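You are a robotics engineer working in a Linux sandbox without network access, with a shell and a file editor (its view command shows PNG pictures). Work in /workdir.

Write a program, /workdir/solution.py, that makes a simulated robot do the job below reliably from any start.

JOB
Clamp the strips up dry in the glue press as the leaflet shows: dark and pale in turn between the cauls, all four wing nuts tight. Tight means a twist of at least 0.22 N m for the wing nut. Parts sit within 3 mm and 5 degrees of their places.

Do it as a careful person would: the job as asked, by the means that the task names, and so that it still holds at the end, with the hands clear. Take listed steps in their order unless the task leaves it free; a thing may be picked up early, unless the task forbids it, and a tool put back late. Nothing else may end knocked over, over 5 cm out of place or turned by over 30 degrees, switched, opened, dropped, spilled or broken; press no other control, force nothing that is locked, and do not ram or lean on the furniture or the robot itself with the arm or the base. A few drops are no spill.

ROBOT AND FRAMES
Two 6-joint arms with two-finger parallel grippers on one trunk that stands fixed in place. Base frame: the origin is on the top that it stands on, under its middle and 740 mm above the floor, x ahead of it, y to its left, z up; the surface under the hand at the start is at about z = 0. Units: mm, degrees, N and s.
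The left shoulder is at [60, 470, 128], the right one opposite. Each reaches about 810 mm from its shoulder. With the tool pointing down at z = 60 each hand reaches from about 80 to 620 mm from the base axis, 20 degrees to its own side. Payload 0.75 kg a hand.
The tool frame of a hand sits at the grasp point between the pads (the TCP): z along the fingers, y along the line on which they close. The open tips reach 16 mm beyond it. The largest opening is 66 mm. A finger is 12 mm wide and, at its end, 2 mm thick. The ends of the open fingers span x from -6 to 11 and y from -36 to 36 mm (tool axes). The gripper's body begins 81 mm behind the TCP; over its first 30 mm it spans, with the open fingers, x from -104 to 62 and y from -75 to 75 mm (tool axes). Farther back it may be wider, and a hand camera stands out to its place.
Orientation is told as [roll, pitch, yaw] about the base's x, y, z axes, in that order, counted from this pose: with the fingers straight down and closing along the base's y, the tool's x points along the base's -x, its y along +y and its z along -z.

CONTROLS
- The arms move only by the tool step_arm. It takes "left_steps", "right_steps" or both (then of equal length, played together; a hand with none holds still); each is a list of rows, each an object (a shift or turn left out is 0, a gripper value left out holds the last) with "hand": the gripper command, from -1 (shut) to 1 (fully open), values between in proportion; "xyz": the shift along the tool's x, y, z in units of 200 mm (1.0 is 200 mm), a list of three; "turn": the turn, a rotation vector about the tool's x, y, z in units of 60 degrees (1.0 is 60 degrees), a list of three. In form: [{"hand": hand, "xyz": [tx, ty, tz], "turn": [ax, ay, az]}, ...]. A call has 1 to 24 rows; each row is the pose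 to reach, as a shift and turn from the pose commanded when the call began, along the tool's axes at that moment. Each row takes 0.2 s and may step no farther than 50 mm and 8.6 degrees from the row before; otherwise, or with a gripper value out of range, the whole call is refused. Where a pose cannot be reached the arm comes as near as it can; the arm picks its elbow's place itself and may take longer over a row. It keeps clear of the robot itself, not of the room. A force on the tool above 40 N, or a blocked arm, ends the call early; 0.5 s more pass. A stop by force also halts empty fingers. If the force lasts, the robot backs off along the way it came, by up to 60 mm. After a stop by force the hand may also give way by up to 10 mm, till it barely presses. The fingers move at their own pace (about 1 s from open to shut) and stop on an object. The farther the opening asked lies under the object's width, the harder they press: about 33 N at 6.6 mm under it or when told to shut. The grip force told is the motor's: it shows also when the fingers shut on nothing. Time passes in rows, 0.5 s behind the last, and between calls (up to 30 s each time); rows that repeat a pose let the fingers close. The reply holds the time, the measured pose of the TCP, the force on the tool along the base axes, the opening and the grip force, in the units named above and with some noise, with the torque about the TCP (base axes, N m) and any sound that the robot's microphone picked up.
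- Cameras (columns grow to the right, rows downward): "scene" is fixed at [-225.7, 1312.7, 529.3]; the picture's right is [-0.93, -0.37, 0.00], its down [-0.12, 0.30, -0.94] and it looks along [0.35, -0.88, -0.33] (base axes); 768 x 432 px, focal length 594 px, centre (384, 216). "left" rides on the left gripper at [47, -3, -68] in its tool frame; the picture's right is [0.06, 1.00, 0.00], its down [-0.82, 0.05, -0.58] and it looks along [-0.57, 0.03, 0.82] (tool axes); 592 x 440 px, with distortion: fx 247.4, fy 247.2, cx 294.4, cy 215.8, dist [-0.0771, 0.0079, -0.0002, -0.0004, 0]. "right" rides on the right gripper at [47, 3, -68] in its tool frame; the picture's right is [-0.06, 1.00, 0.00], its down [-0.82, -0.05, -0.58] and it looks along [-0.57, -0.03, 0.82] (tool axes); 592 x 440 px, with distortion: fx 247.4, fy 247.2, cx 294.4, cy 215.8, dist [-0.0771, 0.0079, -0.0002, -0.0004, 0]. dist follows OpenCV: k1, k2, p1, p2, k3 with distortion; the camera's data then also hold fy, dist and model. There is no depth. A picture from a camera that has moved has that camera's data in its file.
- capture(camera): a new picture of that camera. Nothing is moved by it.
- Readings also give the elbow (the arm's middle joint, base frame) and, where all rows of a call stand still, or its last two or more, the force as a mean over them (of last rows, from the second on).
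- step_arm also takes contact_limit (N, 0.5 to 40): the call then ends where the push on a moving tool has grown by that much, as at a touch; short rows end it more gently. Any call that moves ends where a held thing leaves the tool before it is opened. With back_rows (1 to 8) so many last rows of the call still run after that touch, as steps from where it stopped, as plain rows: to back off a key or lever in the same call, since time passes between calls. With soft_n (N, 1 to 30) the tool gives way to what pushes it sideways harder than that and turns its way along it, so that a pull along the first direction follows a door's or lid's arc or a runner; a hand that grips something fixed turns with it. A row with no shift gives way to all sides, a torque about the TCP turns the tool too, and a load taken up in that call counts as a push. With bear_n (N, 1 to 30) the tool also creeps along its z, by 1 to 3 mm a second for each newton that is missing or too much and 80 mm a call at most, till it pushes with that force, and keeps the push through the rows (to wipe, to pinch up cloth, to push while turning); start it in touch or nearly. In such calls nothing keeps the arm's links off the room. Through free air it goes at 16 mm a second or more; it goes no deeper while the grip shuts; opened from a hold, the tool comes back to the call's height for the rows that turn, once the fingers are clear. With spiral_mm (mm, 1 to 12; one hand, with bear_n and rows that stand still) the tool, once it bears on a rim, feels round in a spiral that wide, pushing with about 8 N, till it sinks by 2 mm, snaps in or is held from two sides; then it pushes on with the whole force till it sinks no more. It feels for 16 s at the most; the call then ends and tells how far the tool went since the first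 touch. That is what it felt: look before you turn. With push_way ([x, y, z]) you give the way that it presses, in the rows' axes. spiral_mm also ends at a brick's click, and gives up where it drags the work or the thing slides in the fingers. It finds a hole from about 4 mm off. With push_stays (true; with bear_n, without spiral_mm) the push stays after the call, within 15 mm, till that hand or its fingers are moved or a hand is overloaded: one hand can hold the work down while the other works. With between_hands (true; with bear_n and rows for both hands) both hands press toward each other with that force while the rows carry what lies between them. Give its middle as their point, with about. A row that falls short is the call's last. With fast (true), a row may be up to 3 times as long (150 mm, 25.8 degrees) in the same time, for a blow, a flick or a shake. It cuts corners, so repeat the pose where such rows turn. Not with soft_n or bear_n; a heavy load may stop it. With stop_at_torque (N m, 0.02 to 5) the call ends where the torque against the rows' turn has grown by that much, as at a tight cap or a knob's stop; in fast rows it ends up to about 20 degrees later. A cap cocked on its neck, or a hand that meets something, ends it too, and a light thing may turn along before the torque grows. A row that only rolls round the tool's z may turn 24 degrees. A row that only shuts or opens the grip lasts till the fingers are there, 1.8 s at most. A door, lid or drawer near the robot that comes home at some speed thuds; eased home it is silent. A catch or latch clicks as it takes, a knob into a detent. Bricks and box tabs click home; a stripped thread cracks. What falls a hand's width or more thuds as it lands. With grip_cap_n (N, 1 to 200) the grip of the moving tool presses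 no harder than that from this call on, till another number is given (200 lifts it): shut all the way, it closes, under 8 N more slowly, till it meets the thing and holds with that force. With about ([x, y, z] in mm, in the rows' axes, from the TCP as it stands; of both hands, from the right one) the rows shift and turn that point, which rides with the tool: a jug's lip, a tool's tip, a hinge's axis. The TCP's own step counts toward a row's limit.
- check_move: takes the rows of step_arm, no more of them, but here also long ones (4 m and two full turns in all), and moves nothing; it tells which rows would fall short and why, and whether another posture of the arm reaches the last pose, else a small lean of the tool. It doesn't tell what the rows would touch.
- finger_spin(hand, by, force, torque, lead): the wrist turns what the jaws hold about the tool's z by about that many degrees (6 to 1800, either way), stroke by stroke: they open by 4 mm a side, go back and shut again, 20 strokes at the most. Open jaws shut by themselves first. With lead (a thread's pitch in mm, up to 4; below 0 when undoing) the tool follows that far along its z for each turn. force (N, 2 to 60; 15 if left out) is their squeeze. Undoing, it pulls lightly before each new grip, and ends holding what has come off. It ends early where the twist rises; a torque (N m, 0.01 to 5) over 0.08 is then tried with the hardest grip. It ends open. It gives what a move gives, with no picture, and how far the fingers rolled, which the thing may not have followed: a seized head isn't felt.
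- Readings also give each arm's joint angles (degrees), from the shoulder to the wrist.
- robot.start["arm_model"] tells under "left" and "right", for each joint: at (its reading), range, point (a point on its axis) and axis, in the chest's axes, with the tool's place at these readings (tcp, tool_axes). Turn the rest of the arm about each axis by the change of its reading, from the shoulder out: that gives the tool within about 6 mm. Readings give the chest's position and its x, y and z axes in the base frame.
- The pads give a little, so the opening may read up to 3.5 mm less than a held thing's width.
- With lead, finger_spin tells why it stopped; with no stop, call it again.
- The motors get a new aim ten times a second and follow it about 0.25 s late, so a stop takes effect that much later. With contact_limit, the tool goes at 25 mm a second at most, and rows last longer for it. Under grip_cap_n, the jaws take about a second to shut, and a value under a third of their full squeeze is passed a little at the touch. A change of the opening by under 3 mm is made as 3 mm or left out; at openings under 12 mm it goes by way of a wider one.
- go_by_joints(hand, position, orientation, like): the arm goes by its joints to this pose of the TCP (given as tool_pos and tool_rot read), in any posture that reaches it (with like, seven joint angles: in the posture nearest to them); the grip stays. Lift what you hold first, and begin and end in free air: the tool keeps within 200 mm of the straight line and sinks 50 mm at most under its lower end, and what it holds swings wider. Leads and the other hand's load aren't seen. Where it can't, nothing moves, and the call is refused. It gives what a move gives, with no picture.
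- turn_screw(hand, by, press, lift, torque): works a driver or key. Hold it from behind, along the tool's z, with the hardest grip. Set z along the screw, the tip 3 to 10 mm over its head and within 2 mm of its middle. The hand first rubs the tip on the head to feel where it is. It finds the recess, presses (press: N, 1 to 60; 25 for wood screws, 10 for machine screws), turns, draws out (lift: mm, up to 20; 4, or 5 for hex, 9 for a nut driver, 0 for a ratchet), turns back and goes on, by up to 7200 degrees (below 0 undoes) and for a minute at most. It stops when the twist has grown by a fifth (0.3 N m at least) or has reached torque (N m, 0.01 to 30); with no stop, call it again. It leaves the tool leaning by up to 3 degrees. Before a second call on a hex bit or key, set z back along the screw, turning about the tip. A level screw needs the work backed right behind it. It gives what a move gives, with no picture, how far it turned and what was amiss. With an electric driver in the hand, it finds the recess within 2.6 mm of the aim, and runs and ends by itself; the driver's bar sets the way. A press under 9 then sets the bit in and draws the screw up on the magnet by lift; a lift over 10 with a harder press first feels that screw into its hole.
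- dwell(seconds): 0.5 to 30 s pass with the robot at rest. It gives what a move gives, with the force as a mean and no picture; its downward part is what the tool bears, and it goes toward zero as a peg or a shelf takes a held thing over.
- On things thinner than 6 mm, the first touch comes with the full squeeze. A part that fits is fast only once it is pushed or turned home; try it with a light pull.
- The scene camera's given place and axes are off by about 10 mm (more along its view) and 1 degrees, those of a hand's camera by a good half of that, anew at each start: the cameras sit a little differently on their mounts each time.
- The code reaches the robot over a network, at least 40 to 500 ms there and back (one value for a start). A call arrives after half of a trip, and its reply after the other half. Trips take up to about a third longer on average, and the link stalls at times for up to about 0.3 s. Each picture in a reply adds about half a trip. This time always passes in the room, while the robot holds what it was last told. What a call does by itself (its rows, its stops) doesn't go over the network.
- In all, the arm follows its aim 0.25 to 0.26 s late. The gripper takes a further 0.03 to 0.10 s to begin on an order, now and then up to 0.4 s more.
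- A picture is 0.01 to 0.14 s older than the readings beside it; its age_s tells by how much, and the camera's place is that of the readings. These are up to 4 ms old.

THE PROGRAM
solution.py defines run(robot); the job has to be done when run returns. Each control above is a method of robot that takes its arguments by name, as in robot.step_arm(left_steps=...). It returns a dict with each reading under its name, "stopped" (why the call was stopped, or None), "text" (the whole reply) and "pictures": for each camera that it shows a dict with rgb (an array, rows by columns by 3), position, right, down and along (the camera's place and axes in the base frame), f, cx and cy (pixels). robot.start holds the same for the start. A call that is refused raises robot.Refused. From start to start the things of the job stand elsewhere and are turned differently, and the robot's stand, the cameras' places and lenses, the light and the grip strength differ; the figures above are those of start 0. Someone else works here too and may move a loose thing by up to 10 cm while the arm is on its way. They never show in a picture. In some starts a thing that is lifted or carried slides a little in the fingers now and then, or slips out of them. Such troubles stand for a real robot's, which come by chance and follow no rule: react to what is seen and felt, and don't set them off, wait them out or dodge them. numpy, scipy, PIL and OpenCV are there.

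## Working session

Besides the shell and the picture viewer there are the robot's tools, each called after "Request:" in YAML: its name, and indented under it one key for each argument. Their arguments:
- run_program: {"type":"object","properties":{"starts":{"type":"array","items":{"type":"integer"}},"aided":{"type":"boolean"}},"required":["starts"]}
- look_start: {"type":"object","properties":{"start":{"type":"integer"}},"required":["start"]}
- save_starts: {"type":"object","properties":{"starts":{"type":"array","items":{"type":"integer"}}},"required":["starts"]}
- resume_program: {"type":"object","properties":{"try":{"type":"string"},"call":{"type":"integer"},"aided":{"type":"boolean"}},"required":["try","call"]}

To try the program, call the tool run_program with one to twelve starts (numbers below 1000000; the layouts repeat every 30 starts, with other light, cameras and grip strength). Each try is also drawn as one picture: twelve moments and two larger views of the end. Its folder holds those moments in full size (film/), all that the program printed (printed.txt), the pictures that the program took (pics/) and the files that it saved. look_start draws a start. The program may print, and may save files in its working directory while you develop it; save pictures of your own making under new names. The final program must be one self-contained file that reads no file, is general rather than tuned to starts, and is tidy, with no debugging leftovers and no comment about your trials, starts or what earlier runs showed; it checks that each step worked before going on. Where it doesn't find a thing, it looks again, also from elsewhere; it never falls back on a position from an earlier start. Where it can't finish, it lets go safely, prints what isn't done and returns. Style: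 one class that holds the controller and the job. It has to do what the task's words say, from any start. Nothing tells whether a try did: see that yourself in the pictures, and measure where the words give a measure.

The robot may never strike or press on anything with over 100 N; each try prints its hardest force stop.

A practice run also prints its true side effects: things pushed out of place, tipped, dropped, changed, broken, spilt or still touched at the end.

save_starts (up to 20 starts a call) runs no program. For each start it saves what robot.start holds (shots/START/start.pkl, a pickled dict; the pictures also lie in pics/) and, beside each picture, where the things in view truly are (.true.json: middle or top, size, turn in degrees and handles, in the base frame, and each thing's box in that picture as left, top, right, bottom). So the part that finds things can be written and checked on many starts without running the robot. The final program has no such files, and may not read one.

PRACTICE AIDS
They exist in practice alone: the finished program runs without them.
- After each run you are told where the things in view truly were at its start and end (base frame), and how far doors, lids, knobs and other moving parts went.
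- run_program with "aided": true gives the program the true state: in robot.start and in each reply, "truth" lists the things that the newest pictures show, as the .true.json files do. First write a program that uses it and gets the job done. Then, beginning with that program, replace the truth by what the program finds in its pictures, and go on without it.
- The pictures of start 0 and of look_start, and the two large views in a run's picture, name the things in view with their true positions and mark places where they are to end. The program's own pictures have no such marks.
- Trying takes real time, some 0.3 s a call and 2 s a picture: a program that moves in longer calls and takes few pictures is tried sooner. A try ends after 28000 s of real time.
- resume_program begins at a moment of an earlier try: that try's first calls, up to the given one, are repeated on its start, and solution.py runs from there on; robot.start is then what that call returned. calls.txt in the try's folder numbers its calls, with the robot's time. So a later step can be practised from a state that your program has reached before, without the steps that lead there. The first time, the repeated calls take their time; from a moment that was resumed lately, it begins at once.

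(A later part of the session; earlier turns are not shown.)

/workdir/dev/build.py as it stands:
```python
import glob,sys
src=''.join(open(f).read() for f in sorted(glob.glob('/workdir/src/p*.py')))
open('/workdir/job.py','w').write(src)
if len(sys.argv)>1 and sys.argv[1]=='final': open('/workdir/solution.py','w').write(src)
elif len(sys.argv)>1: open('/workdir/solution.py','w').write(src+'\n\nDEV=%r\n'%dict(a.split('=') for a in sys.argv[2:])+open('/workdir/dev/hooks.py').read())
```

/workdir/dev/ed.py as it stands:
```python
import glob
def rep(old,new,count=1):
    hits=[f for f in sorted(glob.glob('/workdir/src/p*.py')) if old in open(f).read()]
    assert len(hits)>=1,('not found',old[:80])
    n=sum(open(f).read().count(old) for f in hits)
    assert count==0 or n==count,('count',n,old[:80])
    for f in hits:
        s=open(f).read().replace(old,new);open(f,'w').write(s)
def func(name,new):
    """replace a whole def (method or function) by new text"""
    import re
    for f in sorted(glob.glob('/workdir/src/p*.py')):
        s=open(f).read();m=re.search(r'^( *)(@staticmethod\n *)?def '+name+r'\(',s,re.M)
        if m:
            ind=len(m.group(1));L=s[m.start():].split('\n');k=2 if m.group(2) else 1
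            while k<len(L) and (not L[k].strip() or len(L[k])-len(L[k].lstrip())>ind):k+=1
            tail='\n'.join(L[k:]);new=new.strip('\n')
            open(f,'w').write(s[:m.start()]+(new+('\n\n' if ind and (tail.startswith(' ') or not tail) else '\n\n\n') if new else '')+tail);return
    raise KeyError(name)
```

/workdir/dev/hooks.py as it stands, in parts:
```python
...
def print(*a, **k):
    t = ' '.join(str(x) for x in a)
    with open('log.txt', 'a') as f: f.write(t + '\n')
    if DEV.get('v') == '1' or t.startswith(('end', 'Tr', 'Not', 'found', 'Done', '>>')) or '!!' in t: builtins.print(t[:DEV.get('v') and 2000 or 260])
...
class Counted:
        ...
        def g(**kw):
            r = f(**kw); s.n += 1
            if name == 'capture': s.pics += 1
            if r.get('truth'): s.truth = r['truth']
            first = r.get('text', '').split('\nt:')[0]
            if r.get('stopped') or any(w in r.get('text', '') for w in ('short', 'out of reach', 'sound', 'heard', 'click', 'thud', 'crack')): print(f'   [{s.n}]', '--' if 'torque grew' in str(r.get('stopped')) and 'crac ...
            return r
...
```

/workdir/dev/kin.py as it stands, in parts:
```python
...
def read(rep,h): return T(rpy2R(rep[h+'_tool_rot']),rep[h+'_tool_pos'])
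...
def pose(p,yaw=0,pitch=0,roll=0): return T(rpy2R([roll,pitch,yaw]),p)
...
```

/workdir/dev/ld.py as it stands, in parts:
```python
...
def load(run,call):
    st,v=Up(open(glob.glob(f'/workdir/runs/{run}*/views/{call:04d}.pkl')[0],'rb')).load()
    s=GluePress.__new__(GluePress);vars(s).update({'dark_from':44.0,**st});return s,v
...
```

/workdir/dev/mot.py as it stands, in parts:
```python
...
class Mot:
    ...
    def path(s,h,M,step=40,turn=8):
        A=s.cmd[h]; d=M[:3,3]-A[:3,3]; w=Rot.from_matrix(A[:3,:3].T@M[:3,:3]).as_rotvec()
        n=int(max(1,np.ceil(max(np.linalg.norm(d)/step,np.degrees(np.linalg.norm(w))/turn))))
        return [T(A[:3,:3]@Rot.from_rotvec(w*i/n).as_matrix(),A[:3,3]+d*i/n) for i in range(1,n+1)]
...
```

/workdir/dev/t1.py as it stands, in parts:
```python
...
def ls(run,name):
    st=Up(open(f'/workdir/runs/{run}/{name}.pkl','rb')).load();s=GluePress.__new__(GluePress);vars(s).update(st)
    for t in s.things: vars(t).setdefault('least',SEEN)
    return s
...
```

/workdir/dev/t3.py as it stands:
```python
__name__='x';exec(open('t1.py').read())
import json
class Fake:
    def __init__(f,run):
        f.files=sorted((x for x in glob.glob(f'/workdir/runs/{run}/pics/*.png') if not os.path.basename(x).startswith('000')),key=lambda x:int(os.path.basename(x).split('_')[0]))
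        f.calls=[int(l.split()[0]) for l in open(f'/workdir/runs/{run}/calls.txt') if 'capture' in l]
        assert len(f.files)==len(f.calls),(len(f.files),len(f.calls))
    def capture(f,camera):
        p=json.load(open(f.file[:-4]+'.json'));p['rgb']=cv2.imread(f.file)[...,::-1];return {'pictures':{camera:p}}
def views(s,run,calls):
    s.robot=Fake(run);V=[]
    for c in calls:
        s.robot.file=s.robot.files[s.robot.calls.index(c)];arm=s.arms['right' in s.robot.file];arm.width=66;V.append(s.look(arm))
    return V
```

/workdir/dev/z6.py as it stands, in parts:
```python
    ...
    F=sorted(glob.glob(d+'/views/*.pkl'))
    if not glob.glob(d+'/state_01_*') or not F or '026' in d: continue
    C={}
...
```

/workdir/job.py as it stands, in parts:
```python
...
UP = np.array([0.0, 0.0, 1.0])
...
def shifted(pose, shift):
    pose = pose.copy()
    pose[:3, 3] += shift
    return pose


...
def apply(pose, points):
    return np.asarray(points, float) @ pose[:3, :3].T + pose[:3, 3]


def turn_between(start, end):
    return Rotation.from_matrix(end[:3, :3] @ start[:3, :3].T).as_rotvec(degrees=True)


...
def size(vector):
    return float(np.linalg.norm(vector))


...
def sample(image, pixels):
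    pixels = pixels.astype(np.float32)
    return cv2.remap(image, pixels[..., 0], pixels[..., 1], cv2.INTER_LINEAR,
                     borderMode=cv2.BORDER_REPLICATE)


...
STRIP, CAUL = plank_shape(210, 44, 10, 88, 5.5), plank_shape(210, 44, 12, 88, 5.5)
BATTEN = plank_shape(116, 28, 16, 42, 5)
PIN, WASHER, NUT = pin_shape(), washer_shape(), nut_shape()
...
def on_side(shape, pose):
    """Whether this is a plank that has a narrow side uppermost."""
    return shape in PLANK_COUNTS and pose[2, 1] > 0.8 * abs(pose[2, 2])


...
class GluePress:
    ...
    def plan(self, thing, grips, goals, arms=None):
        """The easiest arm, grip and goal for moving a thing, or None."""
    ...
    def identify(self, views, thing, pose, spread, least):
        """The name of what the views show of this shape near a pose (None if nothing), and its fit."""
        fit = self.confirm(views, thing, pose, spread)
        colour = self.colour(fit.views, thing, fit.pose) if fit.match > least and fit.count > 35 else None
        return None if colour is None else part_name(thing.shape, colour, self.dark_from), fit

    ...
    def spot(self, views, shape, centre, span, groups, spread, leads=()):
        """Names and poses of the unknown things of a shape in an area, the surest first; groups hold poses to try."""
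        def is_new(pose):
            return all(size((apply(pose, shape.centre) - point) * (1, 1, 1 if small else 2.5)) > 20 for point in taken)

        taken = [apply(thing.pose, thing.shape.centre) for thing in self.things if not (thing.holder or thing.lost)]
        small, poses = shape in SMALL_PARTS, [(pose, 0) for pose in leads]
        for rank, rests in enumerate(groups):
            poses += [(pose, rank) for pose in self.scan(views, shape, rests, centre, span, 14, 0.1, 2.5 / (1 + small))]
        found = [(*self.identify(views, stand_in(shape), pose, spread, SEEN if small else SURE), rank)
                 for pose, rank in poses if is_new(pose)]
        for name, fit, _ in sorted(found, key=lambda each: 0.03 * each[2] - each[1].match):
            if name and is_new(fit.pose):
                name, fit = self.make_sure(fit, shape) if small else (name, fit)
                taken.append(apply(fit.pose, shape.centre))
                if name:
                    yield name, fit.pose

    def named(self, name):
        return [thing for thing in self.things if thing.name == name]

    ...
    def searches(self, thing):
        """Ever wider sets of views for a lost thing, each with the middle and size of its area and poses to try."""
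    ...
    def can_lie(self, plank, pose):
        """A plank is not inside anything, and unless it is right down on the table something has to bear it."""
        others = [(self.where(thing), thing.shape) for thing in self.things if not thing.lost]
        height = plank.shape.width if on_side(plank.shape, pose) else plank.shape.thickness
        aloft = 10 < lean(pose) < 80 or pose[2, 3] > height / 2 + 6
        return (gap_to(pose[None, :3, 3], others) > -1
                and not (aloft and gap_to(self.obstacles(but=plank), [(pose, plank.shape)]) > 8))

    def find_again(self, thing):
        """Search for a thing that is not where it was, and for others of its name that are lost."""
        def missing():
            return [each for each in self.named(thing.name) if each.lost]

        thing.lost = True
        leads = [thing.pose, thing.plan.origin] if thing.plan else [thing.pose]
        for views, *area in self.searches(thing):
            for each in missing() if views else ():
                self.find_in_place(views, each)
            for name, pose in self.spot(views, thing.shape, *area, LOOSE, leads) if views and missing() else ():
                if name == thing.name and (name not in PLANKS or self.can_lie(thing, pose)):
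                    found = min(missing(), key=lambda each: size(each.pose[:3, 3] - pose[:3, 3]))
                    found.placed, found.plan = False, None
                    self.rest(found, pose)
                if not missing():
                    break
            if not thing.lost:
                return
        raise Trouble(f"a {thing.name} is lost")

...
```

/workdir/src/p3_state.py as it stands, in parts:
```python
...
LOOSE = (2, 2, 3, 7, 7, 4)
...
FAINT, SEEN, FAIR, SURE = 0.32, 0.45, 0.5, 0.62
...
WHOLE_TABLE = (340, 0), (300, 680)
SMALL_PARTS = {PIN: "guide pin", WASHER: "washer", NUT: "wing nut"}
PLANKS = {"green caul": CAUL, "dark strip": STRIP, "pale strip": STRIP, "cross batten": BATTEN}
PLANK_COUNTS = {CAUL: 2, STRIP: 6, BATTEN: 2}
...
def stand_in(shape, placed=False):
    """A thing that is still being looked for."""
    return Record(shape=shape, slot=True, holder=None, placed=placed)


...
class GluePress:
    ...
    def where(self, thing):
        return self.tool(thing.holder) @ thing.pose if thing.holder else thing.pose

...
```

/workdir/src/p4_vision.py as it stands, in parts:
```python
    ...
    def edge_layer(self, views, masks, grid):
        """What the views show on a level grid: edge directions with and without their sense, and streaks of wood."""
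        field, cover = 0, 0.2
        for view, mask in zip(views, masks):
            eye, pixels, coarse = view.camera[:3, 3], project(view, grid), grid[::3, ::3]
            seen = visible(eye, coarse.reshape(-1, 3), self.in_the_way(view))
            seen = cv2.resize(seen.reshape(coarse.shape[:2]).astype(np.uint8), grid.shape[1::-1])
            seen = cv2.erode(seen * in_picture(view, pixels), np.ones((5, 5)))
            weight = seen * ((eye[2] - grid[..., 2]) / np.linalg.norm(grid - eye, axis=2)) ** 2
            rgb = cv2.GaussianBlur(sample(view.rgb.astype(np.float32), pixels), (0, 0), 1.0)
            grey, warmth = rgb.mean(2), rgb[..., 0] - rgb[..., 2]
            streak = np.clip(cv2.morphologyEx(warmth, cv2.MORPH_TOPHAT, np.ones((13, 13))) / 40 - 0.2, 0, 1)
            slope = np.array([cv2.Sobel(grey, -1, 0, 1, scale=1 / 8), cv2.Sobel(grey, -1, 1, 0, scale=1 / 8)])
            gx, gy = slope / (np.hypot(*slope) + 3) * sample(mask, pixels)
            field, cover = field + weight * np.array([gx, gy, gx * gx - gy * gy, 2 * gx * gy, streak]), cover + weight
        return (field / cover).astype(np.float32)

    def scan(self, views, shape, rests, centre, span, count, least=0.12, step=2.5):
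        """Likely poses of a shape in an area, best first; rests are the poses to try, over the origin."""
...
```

```bash
cd /workdir/dev; cat > e1.py <<'EOF'
exec(open('ed.py').read())
rep('''            grey, warmth = rgb.mean(2), rgb[..., 0] - rgb[..., 2]
            streak = np.clip(cv2.morphologyEx(warmth, cv2.MORPH_TOPHAT, np.ones((13, 13))) / 40 - 0.2, 0, 1)
            slope = np.array([cv2.Sobel(grey, -1, 0, 1, scale=1 / 8), cv2.Sobel(grey, -1, 1, 0, scale=1 / 8)])
            gx, gy = slope / (np.hypot(*slope) + 3) * sample(mask, pixels)
            field, cover = field + weight * np.array([gx, gy, gx * gx - gy * gy, 2 * gx * gy, streak]), cover + weight
''','''            tones, warmth = np.dstack([rgb.mean(2), 4 * (rgb[..., 0] - rgb[..., 1])]), rgb[..., 0] - rgb[..., 2]
            streak = np.clip(cv2.morphologyEx(warmth, cv2.MORPH_TOPHAT, np.ones((13, 13))) / 40 - 0.2, 0, 1)
            slope = np.array([cv2.Sobel(tones, -1, 0, 1), cv2.Sobel(tones, -1, 1, 0)]) / 8
            keep, grey = sample(mask, pixels), slope[..., 0]
            gx, gy = slope * (keep / (np.linalg.norm(slope, axis=(0, 3)) + 3))[..., None]
            layers = [*(grey * keep / (np.hypot(*grey) + 3)), (gx * gx - gy * gy).sum(2), (2 * gx * gy).sum(2), streak]
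            field, cover = field + weight * np.array(layers), cover + weight
''')
rep('''        found = [(*self.identify(views, stand_in(shape), pose, spread, SEEN if small else SURE), rank)
''','''        found = [(*self.identify(views, stand_in(shape), pose, spread,
                                 SEEN if small else SURE - 0.08 * on_side(shape, pose)), rank)
''')
rep('''            for name, pose in self.spot(views, thing.shape, *area, LOOSE, leads) if views and missing() else ():
''','''            for name, pose in self.spot(views, thing.shape, *area, spread, leads) if views and missing() else ():
''')
rep('''        leads = [thing.pose, thing.plan.origin] if thing.plan else [thing.pose]
''','''        leads = [thing.pose, thing.plan.origin] if thing.plan else [thing.pose]
        spread = LOOSE if thing.shape in SMALL_PARTS else (4, 4, 4, 7, 7, 4)
''')
EOF
python3 e1.py; python3 build.py; python3 lint.py; cat > t4.py <<'EOF'
exec(open('t3.py').read())
s=ls('062_start40','state_06_259');t=[x for x in s.things if x.holder][0];t.pose=s.where(t);t.holder=None;t.lost=True
V=views(s,'062_start40',[264,266,268]);T=pickle.load(open('/tmp/true40.pkl','rb'))
s.pictures=lambda arm,shots:V
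vs,*area=next(s.searches(t))
for k in range(2):
  t0=time.time()
  print([(n,p[:3,3].round().tolist(),p[2,:3].round(2).tolist(),s.can_lie(t,p)) for n,p in s.spot(V,STRIP,*area,(4,4,4,7,7,4))],time.time()-t0)
EOF
cat > t5.py <<'EOF'
exec(open('t3.py').read())
import re
for run in sys.argv[1:]:
    d=f'/workdir/runs/{run}';n1=os.path.basename(glob.glob(d+'/state_01_*')[0])[:-4];n1=sorted(os.path.basename(x)[:-4] for x in glob.glob(d+'/state_01_*'))
    n1=min(n1,key=lambda x:int(x.split('_')[2]));s=ls(run,n1);last=int(n1.split('_')[2]);F=Fake(run)
    cs=[c for c in F.calls if last-70<c<=last];cs=[c for c in cs if abs(json.load(open(F.files[F.calls.index(c)][:-4]+'.json'))['along'][2])>0.2]
    V=views(s,run,cs);P=[t for t in s.things if t.shape in PLANK_COUNTS];keep=s.things;s.things=[s.press,s.rack];out=[]
    for sh in (STRIP,BATTEN):
        C=s.scan(V,sh,sh.rests,*WHOLE_TABLE,14,0.1,2.5)
        out.append([next((k for k,c in enumerate(C) if size(c[:2,3]-t.pose[:2,3])<5),'X') for t in P if (t.shape is BATTEN)==(sh is BATTEN)])
    print(run,len(V),out,end=' ')
    f=sorted(glob.glob(d+'/state_14_*'),key=lambda x:int(x[:-4].split('_')[-1]));g=sorted(glob.glob(d+'/state_13_*'),key=lambda x:int(x[:-4].split('_')[-1]))
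    if f:
        a,b=int(g[0][:-4].split('_')[-1]),int(f[0][:-4].split('_')[-1]);s=ls(run,os.path.basename(f[0])[:-4]);N=s.named('wing nut')
        for t in N:t.lost=True
        V=views(s,run,[c for c in F.calls if a<c<=b][:4])
        C=s.scan(V,NUT,[shifted(p,18*UP) for p in NUT.rests],s.rack.pose[:2,3],(85,185),14,0.1,1.25)
        print('nuts',[next(((k,round(size(turn_between(c,t.pose)))) for k,c in enumerate(C) if size(apply(c,NUT.centre)-apply(t.pose,NUT.centre))<7),'X') for t in N],end='')
    print(flush=True)
EOF
python3 t4.py & python3 t5.py 060_start50 060_start51 060_start52 060_start58 060_start86 062_start37 ; python3 t5.py 062_start39 062_start44 062_start45 & python3 t5.py 062_start46 062_start47 062_start48 062_start40; wait
```

```text
unused def run
2059 lines
060_start50 26 [[0, 1, 3, 2, 4, 6, 7, 5], [0, 1]] nuts [(2, 0), (3, 1), (1, 1), (0, 0)]
060_start51 25 [[2, 0, 1, 4, 3, 5, 6, 7], [1, 0]] nuts [(0, 0), (3, 0), (2, 1), (1, 2)]
060_start52 25 [[7, 0, 2, 1, 5, 6, 4, 3], [1, 0]] nuts [(0, 1), (3, 3), (2, 1), (1, 1)]
060_start58 26 [[1, 4, 3, 2, 5, 0, 7, 6], [1, 0]] nuts [(2, 1), (1, 1), (3, 1), (0, 1)]
060_start86 26 [[2, 0, 4, 1, 3, 7, 6, 5], [0, 1]] nuts [(0, 1), (3, 1), (2, 1), (1, 1)]
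062_start37 26 [[0, 1, 3, 4, 7, 6, 5, 2], [0, 1]] nuts [(0, 6), (1, 1), (3, 1), (2, 1)]
062_start46 26 [[1, 2, 4, 5, 0, 3, 6, 7], [1, 0]] nuts [(3, 1), (1, 3), (2, 0), (0, 1)]
062_start39 25 [[0, 1, 7, 2, 4, 6, 3, 5], [0, 1]] nuts [(0, 0), (2, 0), (3, 1), (1, 1)]
062_start47 26 [[0, 2, 3, 1, 5, 6, 4, 7], [0, 1]] 
062_start44 25 [[0, 1, 3, 4, 6, 2, 5, 7], [0, 1]] nuts [(0, 0), (3, 0), (2, 6), (1, 1)]
062_start48 25 [[0, 2, 7, 5, 4, 1, 3, 6], [0, 1]] nuts [(1, 0), (2, 1), (3, 1), (0, 3)]
062_start45 26 [[3, 0, 4, 6, 5, 1, 2, 7], [1, 0]] nuts [(0, 2), (3, 9), (2, 1), (1, 1)]
062_start40 25 [[1, 0, 4, 2, 3, 5, 6, 7], [1, 0]] 
[('dark strip', [358.0, 40.0, 65.0], [-0.42, 0.89, 0.17], True)] 73.71404886245728
[] 71.51891446113586
```

```bash
cd /workdir; cp -r src src_062; ls; ls runs | tail -20; wc -l src/*
```

```text
dev
job.py
pics
runs
shots
solution.py
src
src_028
src_038
src_046
src_055
src_059
src_062
start0
v
059_start54
059_start55
059_start56
059_start57
059_start59
060_start50
060_start51
060_start52
060_start53
060_start58
060_start86
061_start53
062_start37
062_start39
062_start40
062_start44
062_start45
062_start46
062_start47
062_start48
   192 src/p1_geometry.py
   266 src/p2_shapes.py
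   265 src/p3_state.py
   204 src/p4_vision.py
   137 src/p5_motion.py
   151 src/p6_plan.py
   259 src/p7_find.py
   273 src/p8_handle.py
   311 src/p9_job.py
  2058 total
```

```bash
cd /workdir; ls runs/062_start47 runs/062_start39 | head -80; cd dev; python3 build.py dev resume=/workdir/runs/062_start47/state_02_149.pkl recover=1 last=3; python3 lint.py
```

```text
runs/062_start39:
calls.txt
film
film.png
log.txt
moves.txt
ov
pics
printed.txt
solution.py
state_01_65.pkl
state_01_83.pkl
state_02_124.pkl
state_03_151.pkl
state_04_189.pkl
state_04_208.pkl
state_05_241.pkl
state_05_252.pkl
state_05_277.pkl
state_06_312.pkl
state_07_350.pkl
state_07_367.pkl
state_07_391.pkl
state_08_428.pkl
state_09_458.pkl
state_10_490.pkl
state_10_514.pkl
state_11_554.pkl
state_12_582.pkl
state_13_611.pkl
state_14_621.pkl
state_14_640.pkl
state_15_690.pkl
state_16_714.pkl
state_17_1104.pkl
state_17_1286.pkl
state_17_1470.pkl
state_17_1651.pkl
state_17_740.pkl
state_17_922.pkl
views

runs/062_start47:
calls.txt
film
film.png
log.txt
moves.txt
ov
pics
printed.txt
solution.py
state_01_67.pkl
state_01_94.pkl
state_02_133.pkl
state_02_149.pkl
state_02_182.pkl
state_02_194.pkl
state_02_202.pkl
state_02_210.pkl
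views
unused def run
2059 lines
```

```bash
cd /workdir; cat dev/hooks.py; cat dev/build.py
```

```text
# ---------------------------------------------------------------- dev hooks
import os, pickle, time, traceback, builtins
def print(*a, **k):
    t = ' '.join(str(x) for x in a)
    with open('log.txt', 'a') as f: f.write(t + '\n')
    if DEV.get('v') == '1' or t.startswith(('end', 'Tr', 'Not', 'found', 'Done', '>>')) or '!!' in t: builtins.print(t[:DEV.get('v') and 2000 or 260])
np.set_printoptions(precision=2, suppress=True, linewidth=200)
SHAPES = {k: v for k, v in globals().items() if isinstance(v, Record) and hasattr(v, 'cloud')}
class Pk(pickle.Pickler):
    def persistent_id(self, o):
        if isinstance(o, Record):
            for k, v in SHAPES.items():
                if o is v: return k
class Up(pickle.Unpickler):
    def persistent_load(self, k): return SHAPES[k]
    def find_class(self, m, n): return Record if n == 'Record' else super().find_class(m, n)
import sys, types
_m = types.ModuleType('devrec'); _m.Record = Record; sys.modules['devrec'] = _m; Record.__module__ = 'devrec'
class Counted:
    def __init__(s, robot, n=0): s.r, s.n, s.start, s.Refused, s.pics, s.truth = robot, n, robot.start, robot.Refused, 0, None
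    def __getattr__(s, name):
        f = getattr(s.r, name)
        def g(**kw):
            r = f(**kw); s.n += 1
            if name == 'capture': s.pics += 1
            if r.get('truth'): s.truth = r['truth']
            first = r.get('text', '').split('\nt:')[0]
            if r.get('stopped') or any(w in r.get('text', '') for w in ('short', 'out of reach', 'sound', 'heard', 'click', 'thud', 'crack')): print(f'   [{s.n}]', '--' if 'torque grew' in str(r.get('stopped')) and 'crack' not in r['text'] else '!!', str(r.get("stopped"))[:110], '|', [l[:110] for l in r['text'].split('\n') if any(w in l for w in ('short', 'sound', 'heard', 'click', 'thud', 'crack'))])
            return r
        return g
STAGES = ('persist',)
class Dev(GluePress):
    stage = 0; skip = 0; depth = 0; ov = None
    def log(s, *a): print(f'   [{s.robot.n}]', *a)
    def recover(s):
        with open(f'state_{s.stage - 1:02d}_{s.robot.n}.pkl', 'wb') as fh: Pk(fh).dump(s.state())
        s.log('recover'); return super().recover()
    def flush(s):
        if s.ov is not None: cv2.imwrite(s.ov[1], s.ov[2], [cv2.IMWRITE_JPEG_QUALITY, 88])
        s.ov = None
    def snap(s, arm):
        v = super().snap(arm); v.n = s.robot.n; s.flush(); os.makedirs('ov', exist_ok=True); os.makedirs('views', exist_ok=True)
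        s.ov = (v, f'ov/{v.n:04d}.jpg', cv2.resize(v.rgb[:, :, ::-1], None, fx=2, fy=2, interpolation=cv2.INTER_CUBIC))
        if s.rack and DEV.get('views', '1') == '1':
            with open(f'views/{v.n:04d}.pkl', 'wb') as f: Pk(f).dump((s.state(), v))
        return v
    def state(s): return {k: v for k, v in vars(s).items() if k not in ('robot', 'ov', 'depth', 'skip', 'stage', 'last_fit', 'trials', 'tq', 'fuse')}
    def measure(s, view, thing, *a, **k):
        s.trials = []; r = super().measure(view, thing, *a, **k); f = r or max(s.trials, key=lambda f: f.match); ms = '/'.join(f'{t.match:.2f}' + '*' * (t is f and len(s.trials) > 1) for t in s.trials); s.trials = []
        if s.ov is not None and s.ov[0] is view and f is not None:
            m = s.marks(view, thing, s.where(thing) if r else f.pose, np.zeros(3))
            for u in (m.pixels + .5) * 2 - .5: cv2.circle(s.ov[2], (int(u[0] * 16), int(u[1] * 16)), 14, (0, 255, 0) if r else (0, 0, 255), -1, cv2.LINE_AA, 4)
            if s.rack and (thing not in (s.press, s.rack) or size(f.twist[:3]) > 1.5 and r or f.count > 60 and not r):
                s.log(f'see {getattr(thing, "name", "fingers")}{" held" if thing.holder else ""}: {"ok" if r else "NO"} {ms} n{f.count} twist', f.twist)
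        return r
    def trial(s, *a, **k):
        f = super().trial(*a, **k); s.trials.append(f); return f
    def settle(s, arm, tool, tol, *a, **k):
        n = s.robot.n; s.trace = [s.tool(arm)[:3, 3] - tool[:3, 3]]; s.tgt = tool; r = super().settle(arm, tool, tol, *a, **k)
        s.log(f'settle {s.robot.n - n} -> {r:.2f} (tol {tol})', *[np.round(t, 1) for t in s.trace]); s.trace = None; return r
    def follow(s, arm, legs, *a, **k):
        q0 = arm.q; t0 = arm.trim.copy(); super().follow(arm, legs, *a, **k)
        if getattr(s, 'trace', None): s.trace.append(s.tool(arm)[:3, 3] - s.tgt[:3, 3])
        with open('moves.txt', 'a') as f: f.write(' '.join('%.3f' % x for x in np.r_[s.robot.n, arm.side, a[0], k.get('free', a[2] if len(a) > 2 else True), q0, legs[-1][-1], arm.q, arm.command, arm.way, s.tool(arm)[:3, 3] - s.tool(arm, legs[-1][-1])[:3, 3]]) + '\n')
    def plan(s, thing, *a, **k):
        t = time.process_time(); p = super().plan(thing, *a, **k)
        if p and not getattr(s, 'quiet', 0):
            d = lambda M: f'at {M[:3,3].round()} lean {lean(M):.0f} q6 {s.solve(p.arm, M)[0][5]:.0f} str {s.solve(p.arm, M)[1]:.0f}'
            s.log(f'plan {thing.name}: {p.arm.name} cost {p.cost:.1f} gap {p.gap:.1f} fall {p.fall} open {p.opening} | {d(thing.pose @ p.grip)} -> {d(p.goal.pose @ p.grip)} ({time.process_time() - t:.1f}s)')
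        elif not getattr(s, 'quiet', 0): s.log(f'plan {thing.name}: none ({time.process_time() - t:.1f}s)')
        return p
    def set_fingers(s, arm, w):
        super().set_fingers(arm, w)
        if w == 0 and s.depth_quiet(): s.log(f'grip {arm.width} force {arm.reply[arm.name + "_grasp_force"]}')
    def make_room(s, *a):
        s.quiet = 1
        try: return super().make_room(*a)
        finally: s.quiet = 0
    def slide(s, plan):
        p = plan.thing.pose; super().slide(plan); print('>> slid', s.robot.n, plan.thing.name, 'asked', plan.goal.pose[:3, 3] - p[:3, 3], 'got', plan.thing.pose[:3, 3] - p[:3, 3], 'open', plan.opening)
    fuse = None; dropped = ()
    def pick(s, plan):
        s.fuse = None; super().pick(plan)
        lo, hi = map(int, DEV.get('dropat', '2-22').split('-')); rng = np.random.default_rng(abs(int(s.press.pose[1, 3] * 1000)) + s.robot.n + int(DEV.get('seed', 0)))
        if 'drop' in DEV and s.stage not in s.dropped and lo <= s.stage <= hi and rng.random() < float(DEV['drop']):
            s.dropped += (s.stage,); s.fuse = rng.uniform(*map(float, DEV.get('way', '50-220').split('-')))
    def send(s, arm, c, *a, **k):
        if s.fuse is not None and s.held(arm):
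            P = np.array([joint_frames(arm.side, q)[-1][:3, 3] for q in [arm.command, *c]]); way = np.linalg.norm(np.diff(P, axis=0), axis=1).cumsum()
            if way[-1] > s.fuse and len(c) > 3:
                i = min(int(np.searchsorted(way, s.fuse)), len(c) - 2); s.fuse = None; t = s.held(arm)
                if i: super().send(arm, c[:i], *a, **k)
                print('>> DROP', s.robot.n, t.name, 'at', s.where(t)[:3, 3].round(), 'from', t.plan.origin[:3, 3].round())
                super().send(arm, c[i:i + 2], min(OPEN, arm.width + 14)); super().send(arm, [arm.command] * 3); super().send(arm, [arm.command], 0)
                return True
            s.fuse -= way[-1]
        r = super().send(arm, c, *a, **k)
        if 'bear_n' in k: s.log('bear', arm.reply['text'][:300].replace('\n', ' '))
        return r
    def depth_quiet(s): return True
    def rel(s, t): return (inverse(s.press.pose) @ s.where(t))[:3, 3]
    def poke(s, thing, entry, enough):
        r = super().poke(thing, entry, enough); s.log('poke', r, 'off', s.where(thing)[:3, 3] - entry[:3, 3], 'lean %.1f' % lean(s.where(thing))); return r
    def check_seat(s, view, thing, spread):
        super().check_seat(view, thing, spread); s.log('seated', thing.name, s.rel(thing), 'lean %.1f' % lean(thing.pose))
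    tq = []
    def reach_nut(s, nut, *a):
        super().reach_nut(nut, *a); s.log('nut', s.rel(nut), 'head %.0f lean %.1f q6 %.0f' % (heading(nut.pose[:, 0]), lean(nut.pose), nut.arm.q[5]), nut.arm.name); s.tq = []
    def end_stroke(s, nut, went):
        s.log('stroke went %.0f' % went, 'w', nut.arm.width, 'drag %.2f' % np.median(nut.drags or [0]), s.tq); super().end_stroke(nut, went)
    def creep(s, nut):
        r = super().creep(nut); s.final = {**getattr(s, 'final', {}), nut.stud: round(s.tq[-1] - np.median(nut.drags), 2) if s.tq else None}; return r
    def tighten(s):
        super().tighten(); print('>> twists', [float(x or 0) for x in s.final.values()], 'z', [float(round(s.rel(n)[2], 1)) for n in s.named('wing nut')])
    def roll(s, arm, *a, **k):
        r = super().roll(arm, *a, **k); s.tq = s.tq + [r]; return r
    def identify(s, views, thing, *a):
        n, f = super().identify(views, thing, *a)
        if s.rack and len(s.things) > 12 and f.match > (0.35 if n else 0.6): s.log('identify', n, '%.2f n%d' % (f.match, f.count), f.pose[:3, 3], 'lean %.0f roll %.0f' % (lean(f.pose), f.pose[2, 0] / RAD), s.colour(f.views, thing, f.pose))
        return n, f
    def sort_strips(s, views):
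        super().sort_strips(views); s.log('shades', sorted(round(darkness(s.colour(views, t, t.pose))) for t in s.shaped(STRIP)))
    def find_again(s, thing):
        s.log('find_again', thing.name, thing.pose[:3, 3]); p = thing.pose; had = thing.plan; super().find_again(thing)
        if thing.name != 'wing nut' or had: print('found', thing.name, s.robot.n, 'moved', thing.pose[:3, 3] - p[:3, 3], 'lean %.0f' % lean(thing.pose), 'placed', thing.placed)
def staged(name):
    def f(s, *a, **k):
        if s.depth: return getattr(GluePress, name)(s, *a, **k)
        s.stage += 1
        if s.stage <= s.skip: return
        if s.stage > int(DEV.get('last', 999)): raise KeyboardInterrupt
        print(f'== stage {s.stage} {name} {[getattr(x, '__name__', x) for x in a if not isinstance(x, Record)]} call {s.robot.n} wall {time.time() - s.t0:.0f} cpu {time.process_time():.0f}'); s.depth = 1
        try: r = getattr(GluePress, name)(s, *a, **k)
        except Trouble: raise
        except Exception: print(traceback.format_exc()[-2500:]); print('>>', traceback.format_exc()[-200:]); raise
        finally: s.depth = 0
        with open(f'state_{s.stage:02d}_{s.robot.n}.pkl', 'wb') as fh: Pk(fh).dump(s.state())
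        if s.stage == 1:
            for a in s.arms: print(a.name, 'wall', a.wall, 'offset', a.offset, 'mount', a.mount.pose[:3, 3] - a.told_mount[:3, 3], 'base', a.base.pose[:3, 3] - a.shoulder[:3, 3])
            print('leaflet', [(inverse(s.rack.pose) @ t.pose)[:3, 3] for t in s.named('leaflet')] or '!! none')
            print([(t.name, *t.pose[:2, 3].round().tolist(), round(heading(t.pose[:, 0]))) for t in s.things[:12]])
        return r
    return f
for _n in STAGES:
    if hasattr(GluePress, _n): setattr(Dev, _n, staged(_n))
def run(robot):
    if 'resume' in DEV:
        job = Dev.__new__(Dev); vars(job).update(Up(open(DEV['resume'], 'rb')).load())
        _, st, n = os.path.basename(DEV['resume'])[:-4].split('_'); job.robot = Counted(robot, int(n)); job.skip = int(st)
    else: job = Dev(Counted(robot))
    job.t0 = time.time()
    try:
        for t in job.things: vars(t).setdefault('lost', False); vars(t).setdefault('plan', None); vars(t).setdefault('least', SEEN)
        vars(job).setdefault('dark_from', 44.0)
        for a in job.arms: vars(a).setdefault('adrift', False); vars(a).setdefault('tried', [])
        for a in job.arms if 'resume' in DEV and 'left_tool_pos' in robot.start else ():
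            q = job.read_joints(a, job.read_tool(robot.start, a.name))
            if np.abs(q - a.q).max() > 1:
                print('>> resync', a.name, a.q, q); job.note_joints(a, q); a.command, a.adrift, a.at_work = q, True, True
                if DEV.get('home'): robot.go_by_joints(hand=a.name, position=[320, a.side * 300, 300], orientation=[0, 0, 0]); r = robot.dwell(seconds=0.5); job.note_joints(a, job.read_joints(a, job.read_tool(r, a.name))); a.command = job.read_joints(a, hand_pose((320, a.side * 300, 300)))
        if DEV.get('nonuts'): job.things = [t for t in job.things if t.name != 'wing nut']
        if 'skip' in DEV: job.skip = int(DEV['skip'])
        if DEV.get('recover'): job.recover()
        if 'exp' in DEV: exec(open(DEV['exp']).read(), dict(globals(), job=job, s=job))
        else: job.work()
    except KeyboardInterrupt: pass
    except Exception: print(traceback.format_exc()[-1500:]); print('>>', traceback.format_exc()[-200:])
    job.flush(); print(f'end: stage {job.stage} call {job.robot.n} pics {job.robot.pics} wall {time.time() - job.t0:.0f} cpu {time.process_time():.0f}')
import glob,sys
src=''.join(open(f).read() for f in sorted(glob.glob('/workdir/src/p*.py')))
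open('/workdir/job.py','w').write(src)
if len(sys.argv)>1 and sys.argv[1]=='final': open('/workdir/solution.py','w').write(src)
elif len(sys.argv)>1: open('/workdir/solution.py','w').write(src+'\n\nDEV=%r\n'%dict(a.split('=') for a in sys.argv[2:])+open('/workdir/dev/hooks.py').read())
```

Request:
resume_program:
  try: "062_start47"
  call: 149

```text
start 47: the program ran to its end; ended at 613 s after 117 calls; force stops 0; side effects: none; picture: runs/063_start47/film.png
truly, at the start (base frame, mm): green caul middle [330.0, 130.0, 6.0], turned 4.0 degrees; dark strip middle [372.0, 214.0, 5.0], turned 4.0 degrees; pale strip middle [382.0, -301.0, 5.0], turned -3.0 degrees; dark strip middle [301.0, 287.0, 5.0], turned -2.0 degrees; pale strip middle [260.0, -378.0, 5.0], turned -6.0 degrees; dark strip middle [312.0, 357.0, 5.0], turned -177.0 degrees; pale strip middle [285.0, -465.0, 5.0], turned 0.0 degrees; green caul middle [295.0, -225.0, 6.0], turned 1.0 degrees; cross batten middle [413.0, 13.0, 8.0], turned -87.0 degrees; cross batten middle [412.0, -123.0, 8.0], turned -95.0 degrees; guide pin middle [498.0, 90.0, 54.0], turned -90.0 degrees; guide pin middle [498.0, -190.0, 54.0], turned -90.0 degrees; wide washer middle [470.0, 43.0, 28.0], turned -90.0 degrees; wide washer middle [470.0, -19.0, 28.0], turned -90.0 degrees; wide washer middle [470.0, -81.0, 28.0], turned -90.0 degrees; wide washer middle [470.0, -143.0, 28.0], turned -90.0 degrees
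truly, at the end (base frame, mm): green caul middle [330.0, 130.0, 6.0], turned 4.0 degrees; dark strip middle [372.0, 214.0, 5.0], turned 4.0 degrees; pale strip middle [382.0, -301.0, 5.0], turned -3.0 degrees; dark strip middle [301.0, 287.0, 5.0], turned -2.0 degrees; pale strip middle [260.0, -378.0, 5.0], turned -6.0 degrees; dark strip middle [312.0, 357.0, 5.0], turned -177.0 degrees; pale strip middle [285.0, -465.0, 5.0], turned 0.0 degrees; green caul middle [295.0, -225.0, 6.0], turned 1.0 degrees; cross batten middle [413.0, 13.0, 8.0], turned -87.0 degrees; cross batten middle [410.0, -124.0, 8.0], turned -94.0 degrees; guide pin middle [293.0, 38.0, 57.0], turned -71.0 degrees; guide pin middle [293.0, -138.0, 57.0], turned 2.0 degrees; wide washer middle [470.0, 43.0, 28.0], turned -90.0 degrees; wide washer middle [471.0, -19.0, 28.0], turned -90.0 degrees; wide washer middle [471.0, -81.0, 28.0], turned -90.0 degrees; wide washer middle [472.0, -143.0, 28.0], turned -90.0 degrees
found guide pin 166 moved [  87.65   58.79 -104.81] lean 80 placed False
Trying again, as the guide pin is not where it was.
found guide pin 183 moved [  3.2    4.16 -35.94] lean 89 placed False
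>> slid 190 guide pin asked [ -2.34 -68.18   0.17] got [  0.15 -51.7   -0.14] open 4
>> slid 196 guide pin asked [ -1.83 -43.86  -0.02] got [  4.26 -36.75  -0.13] open 40
end: stage 4 call 266 pics 35 wall 213 cpu 120
```

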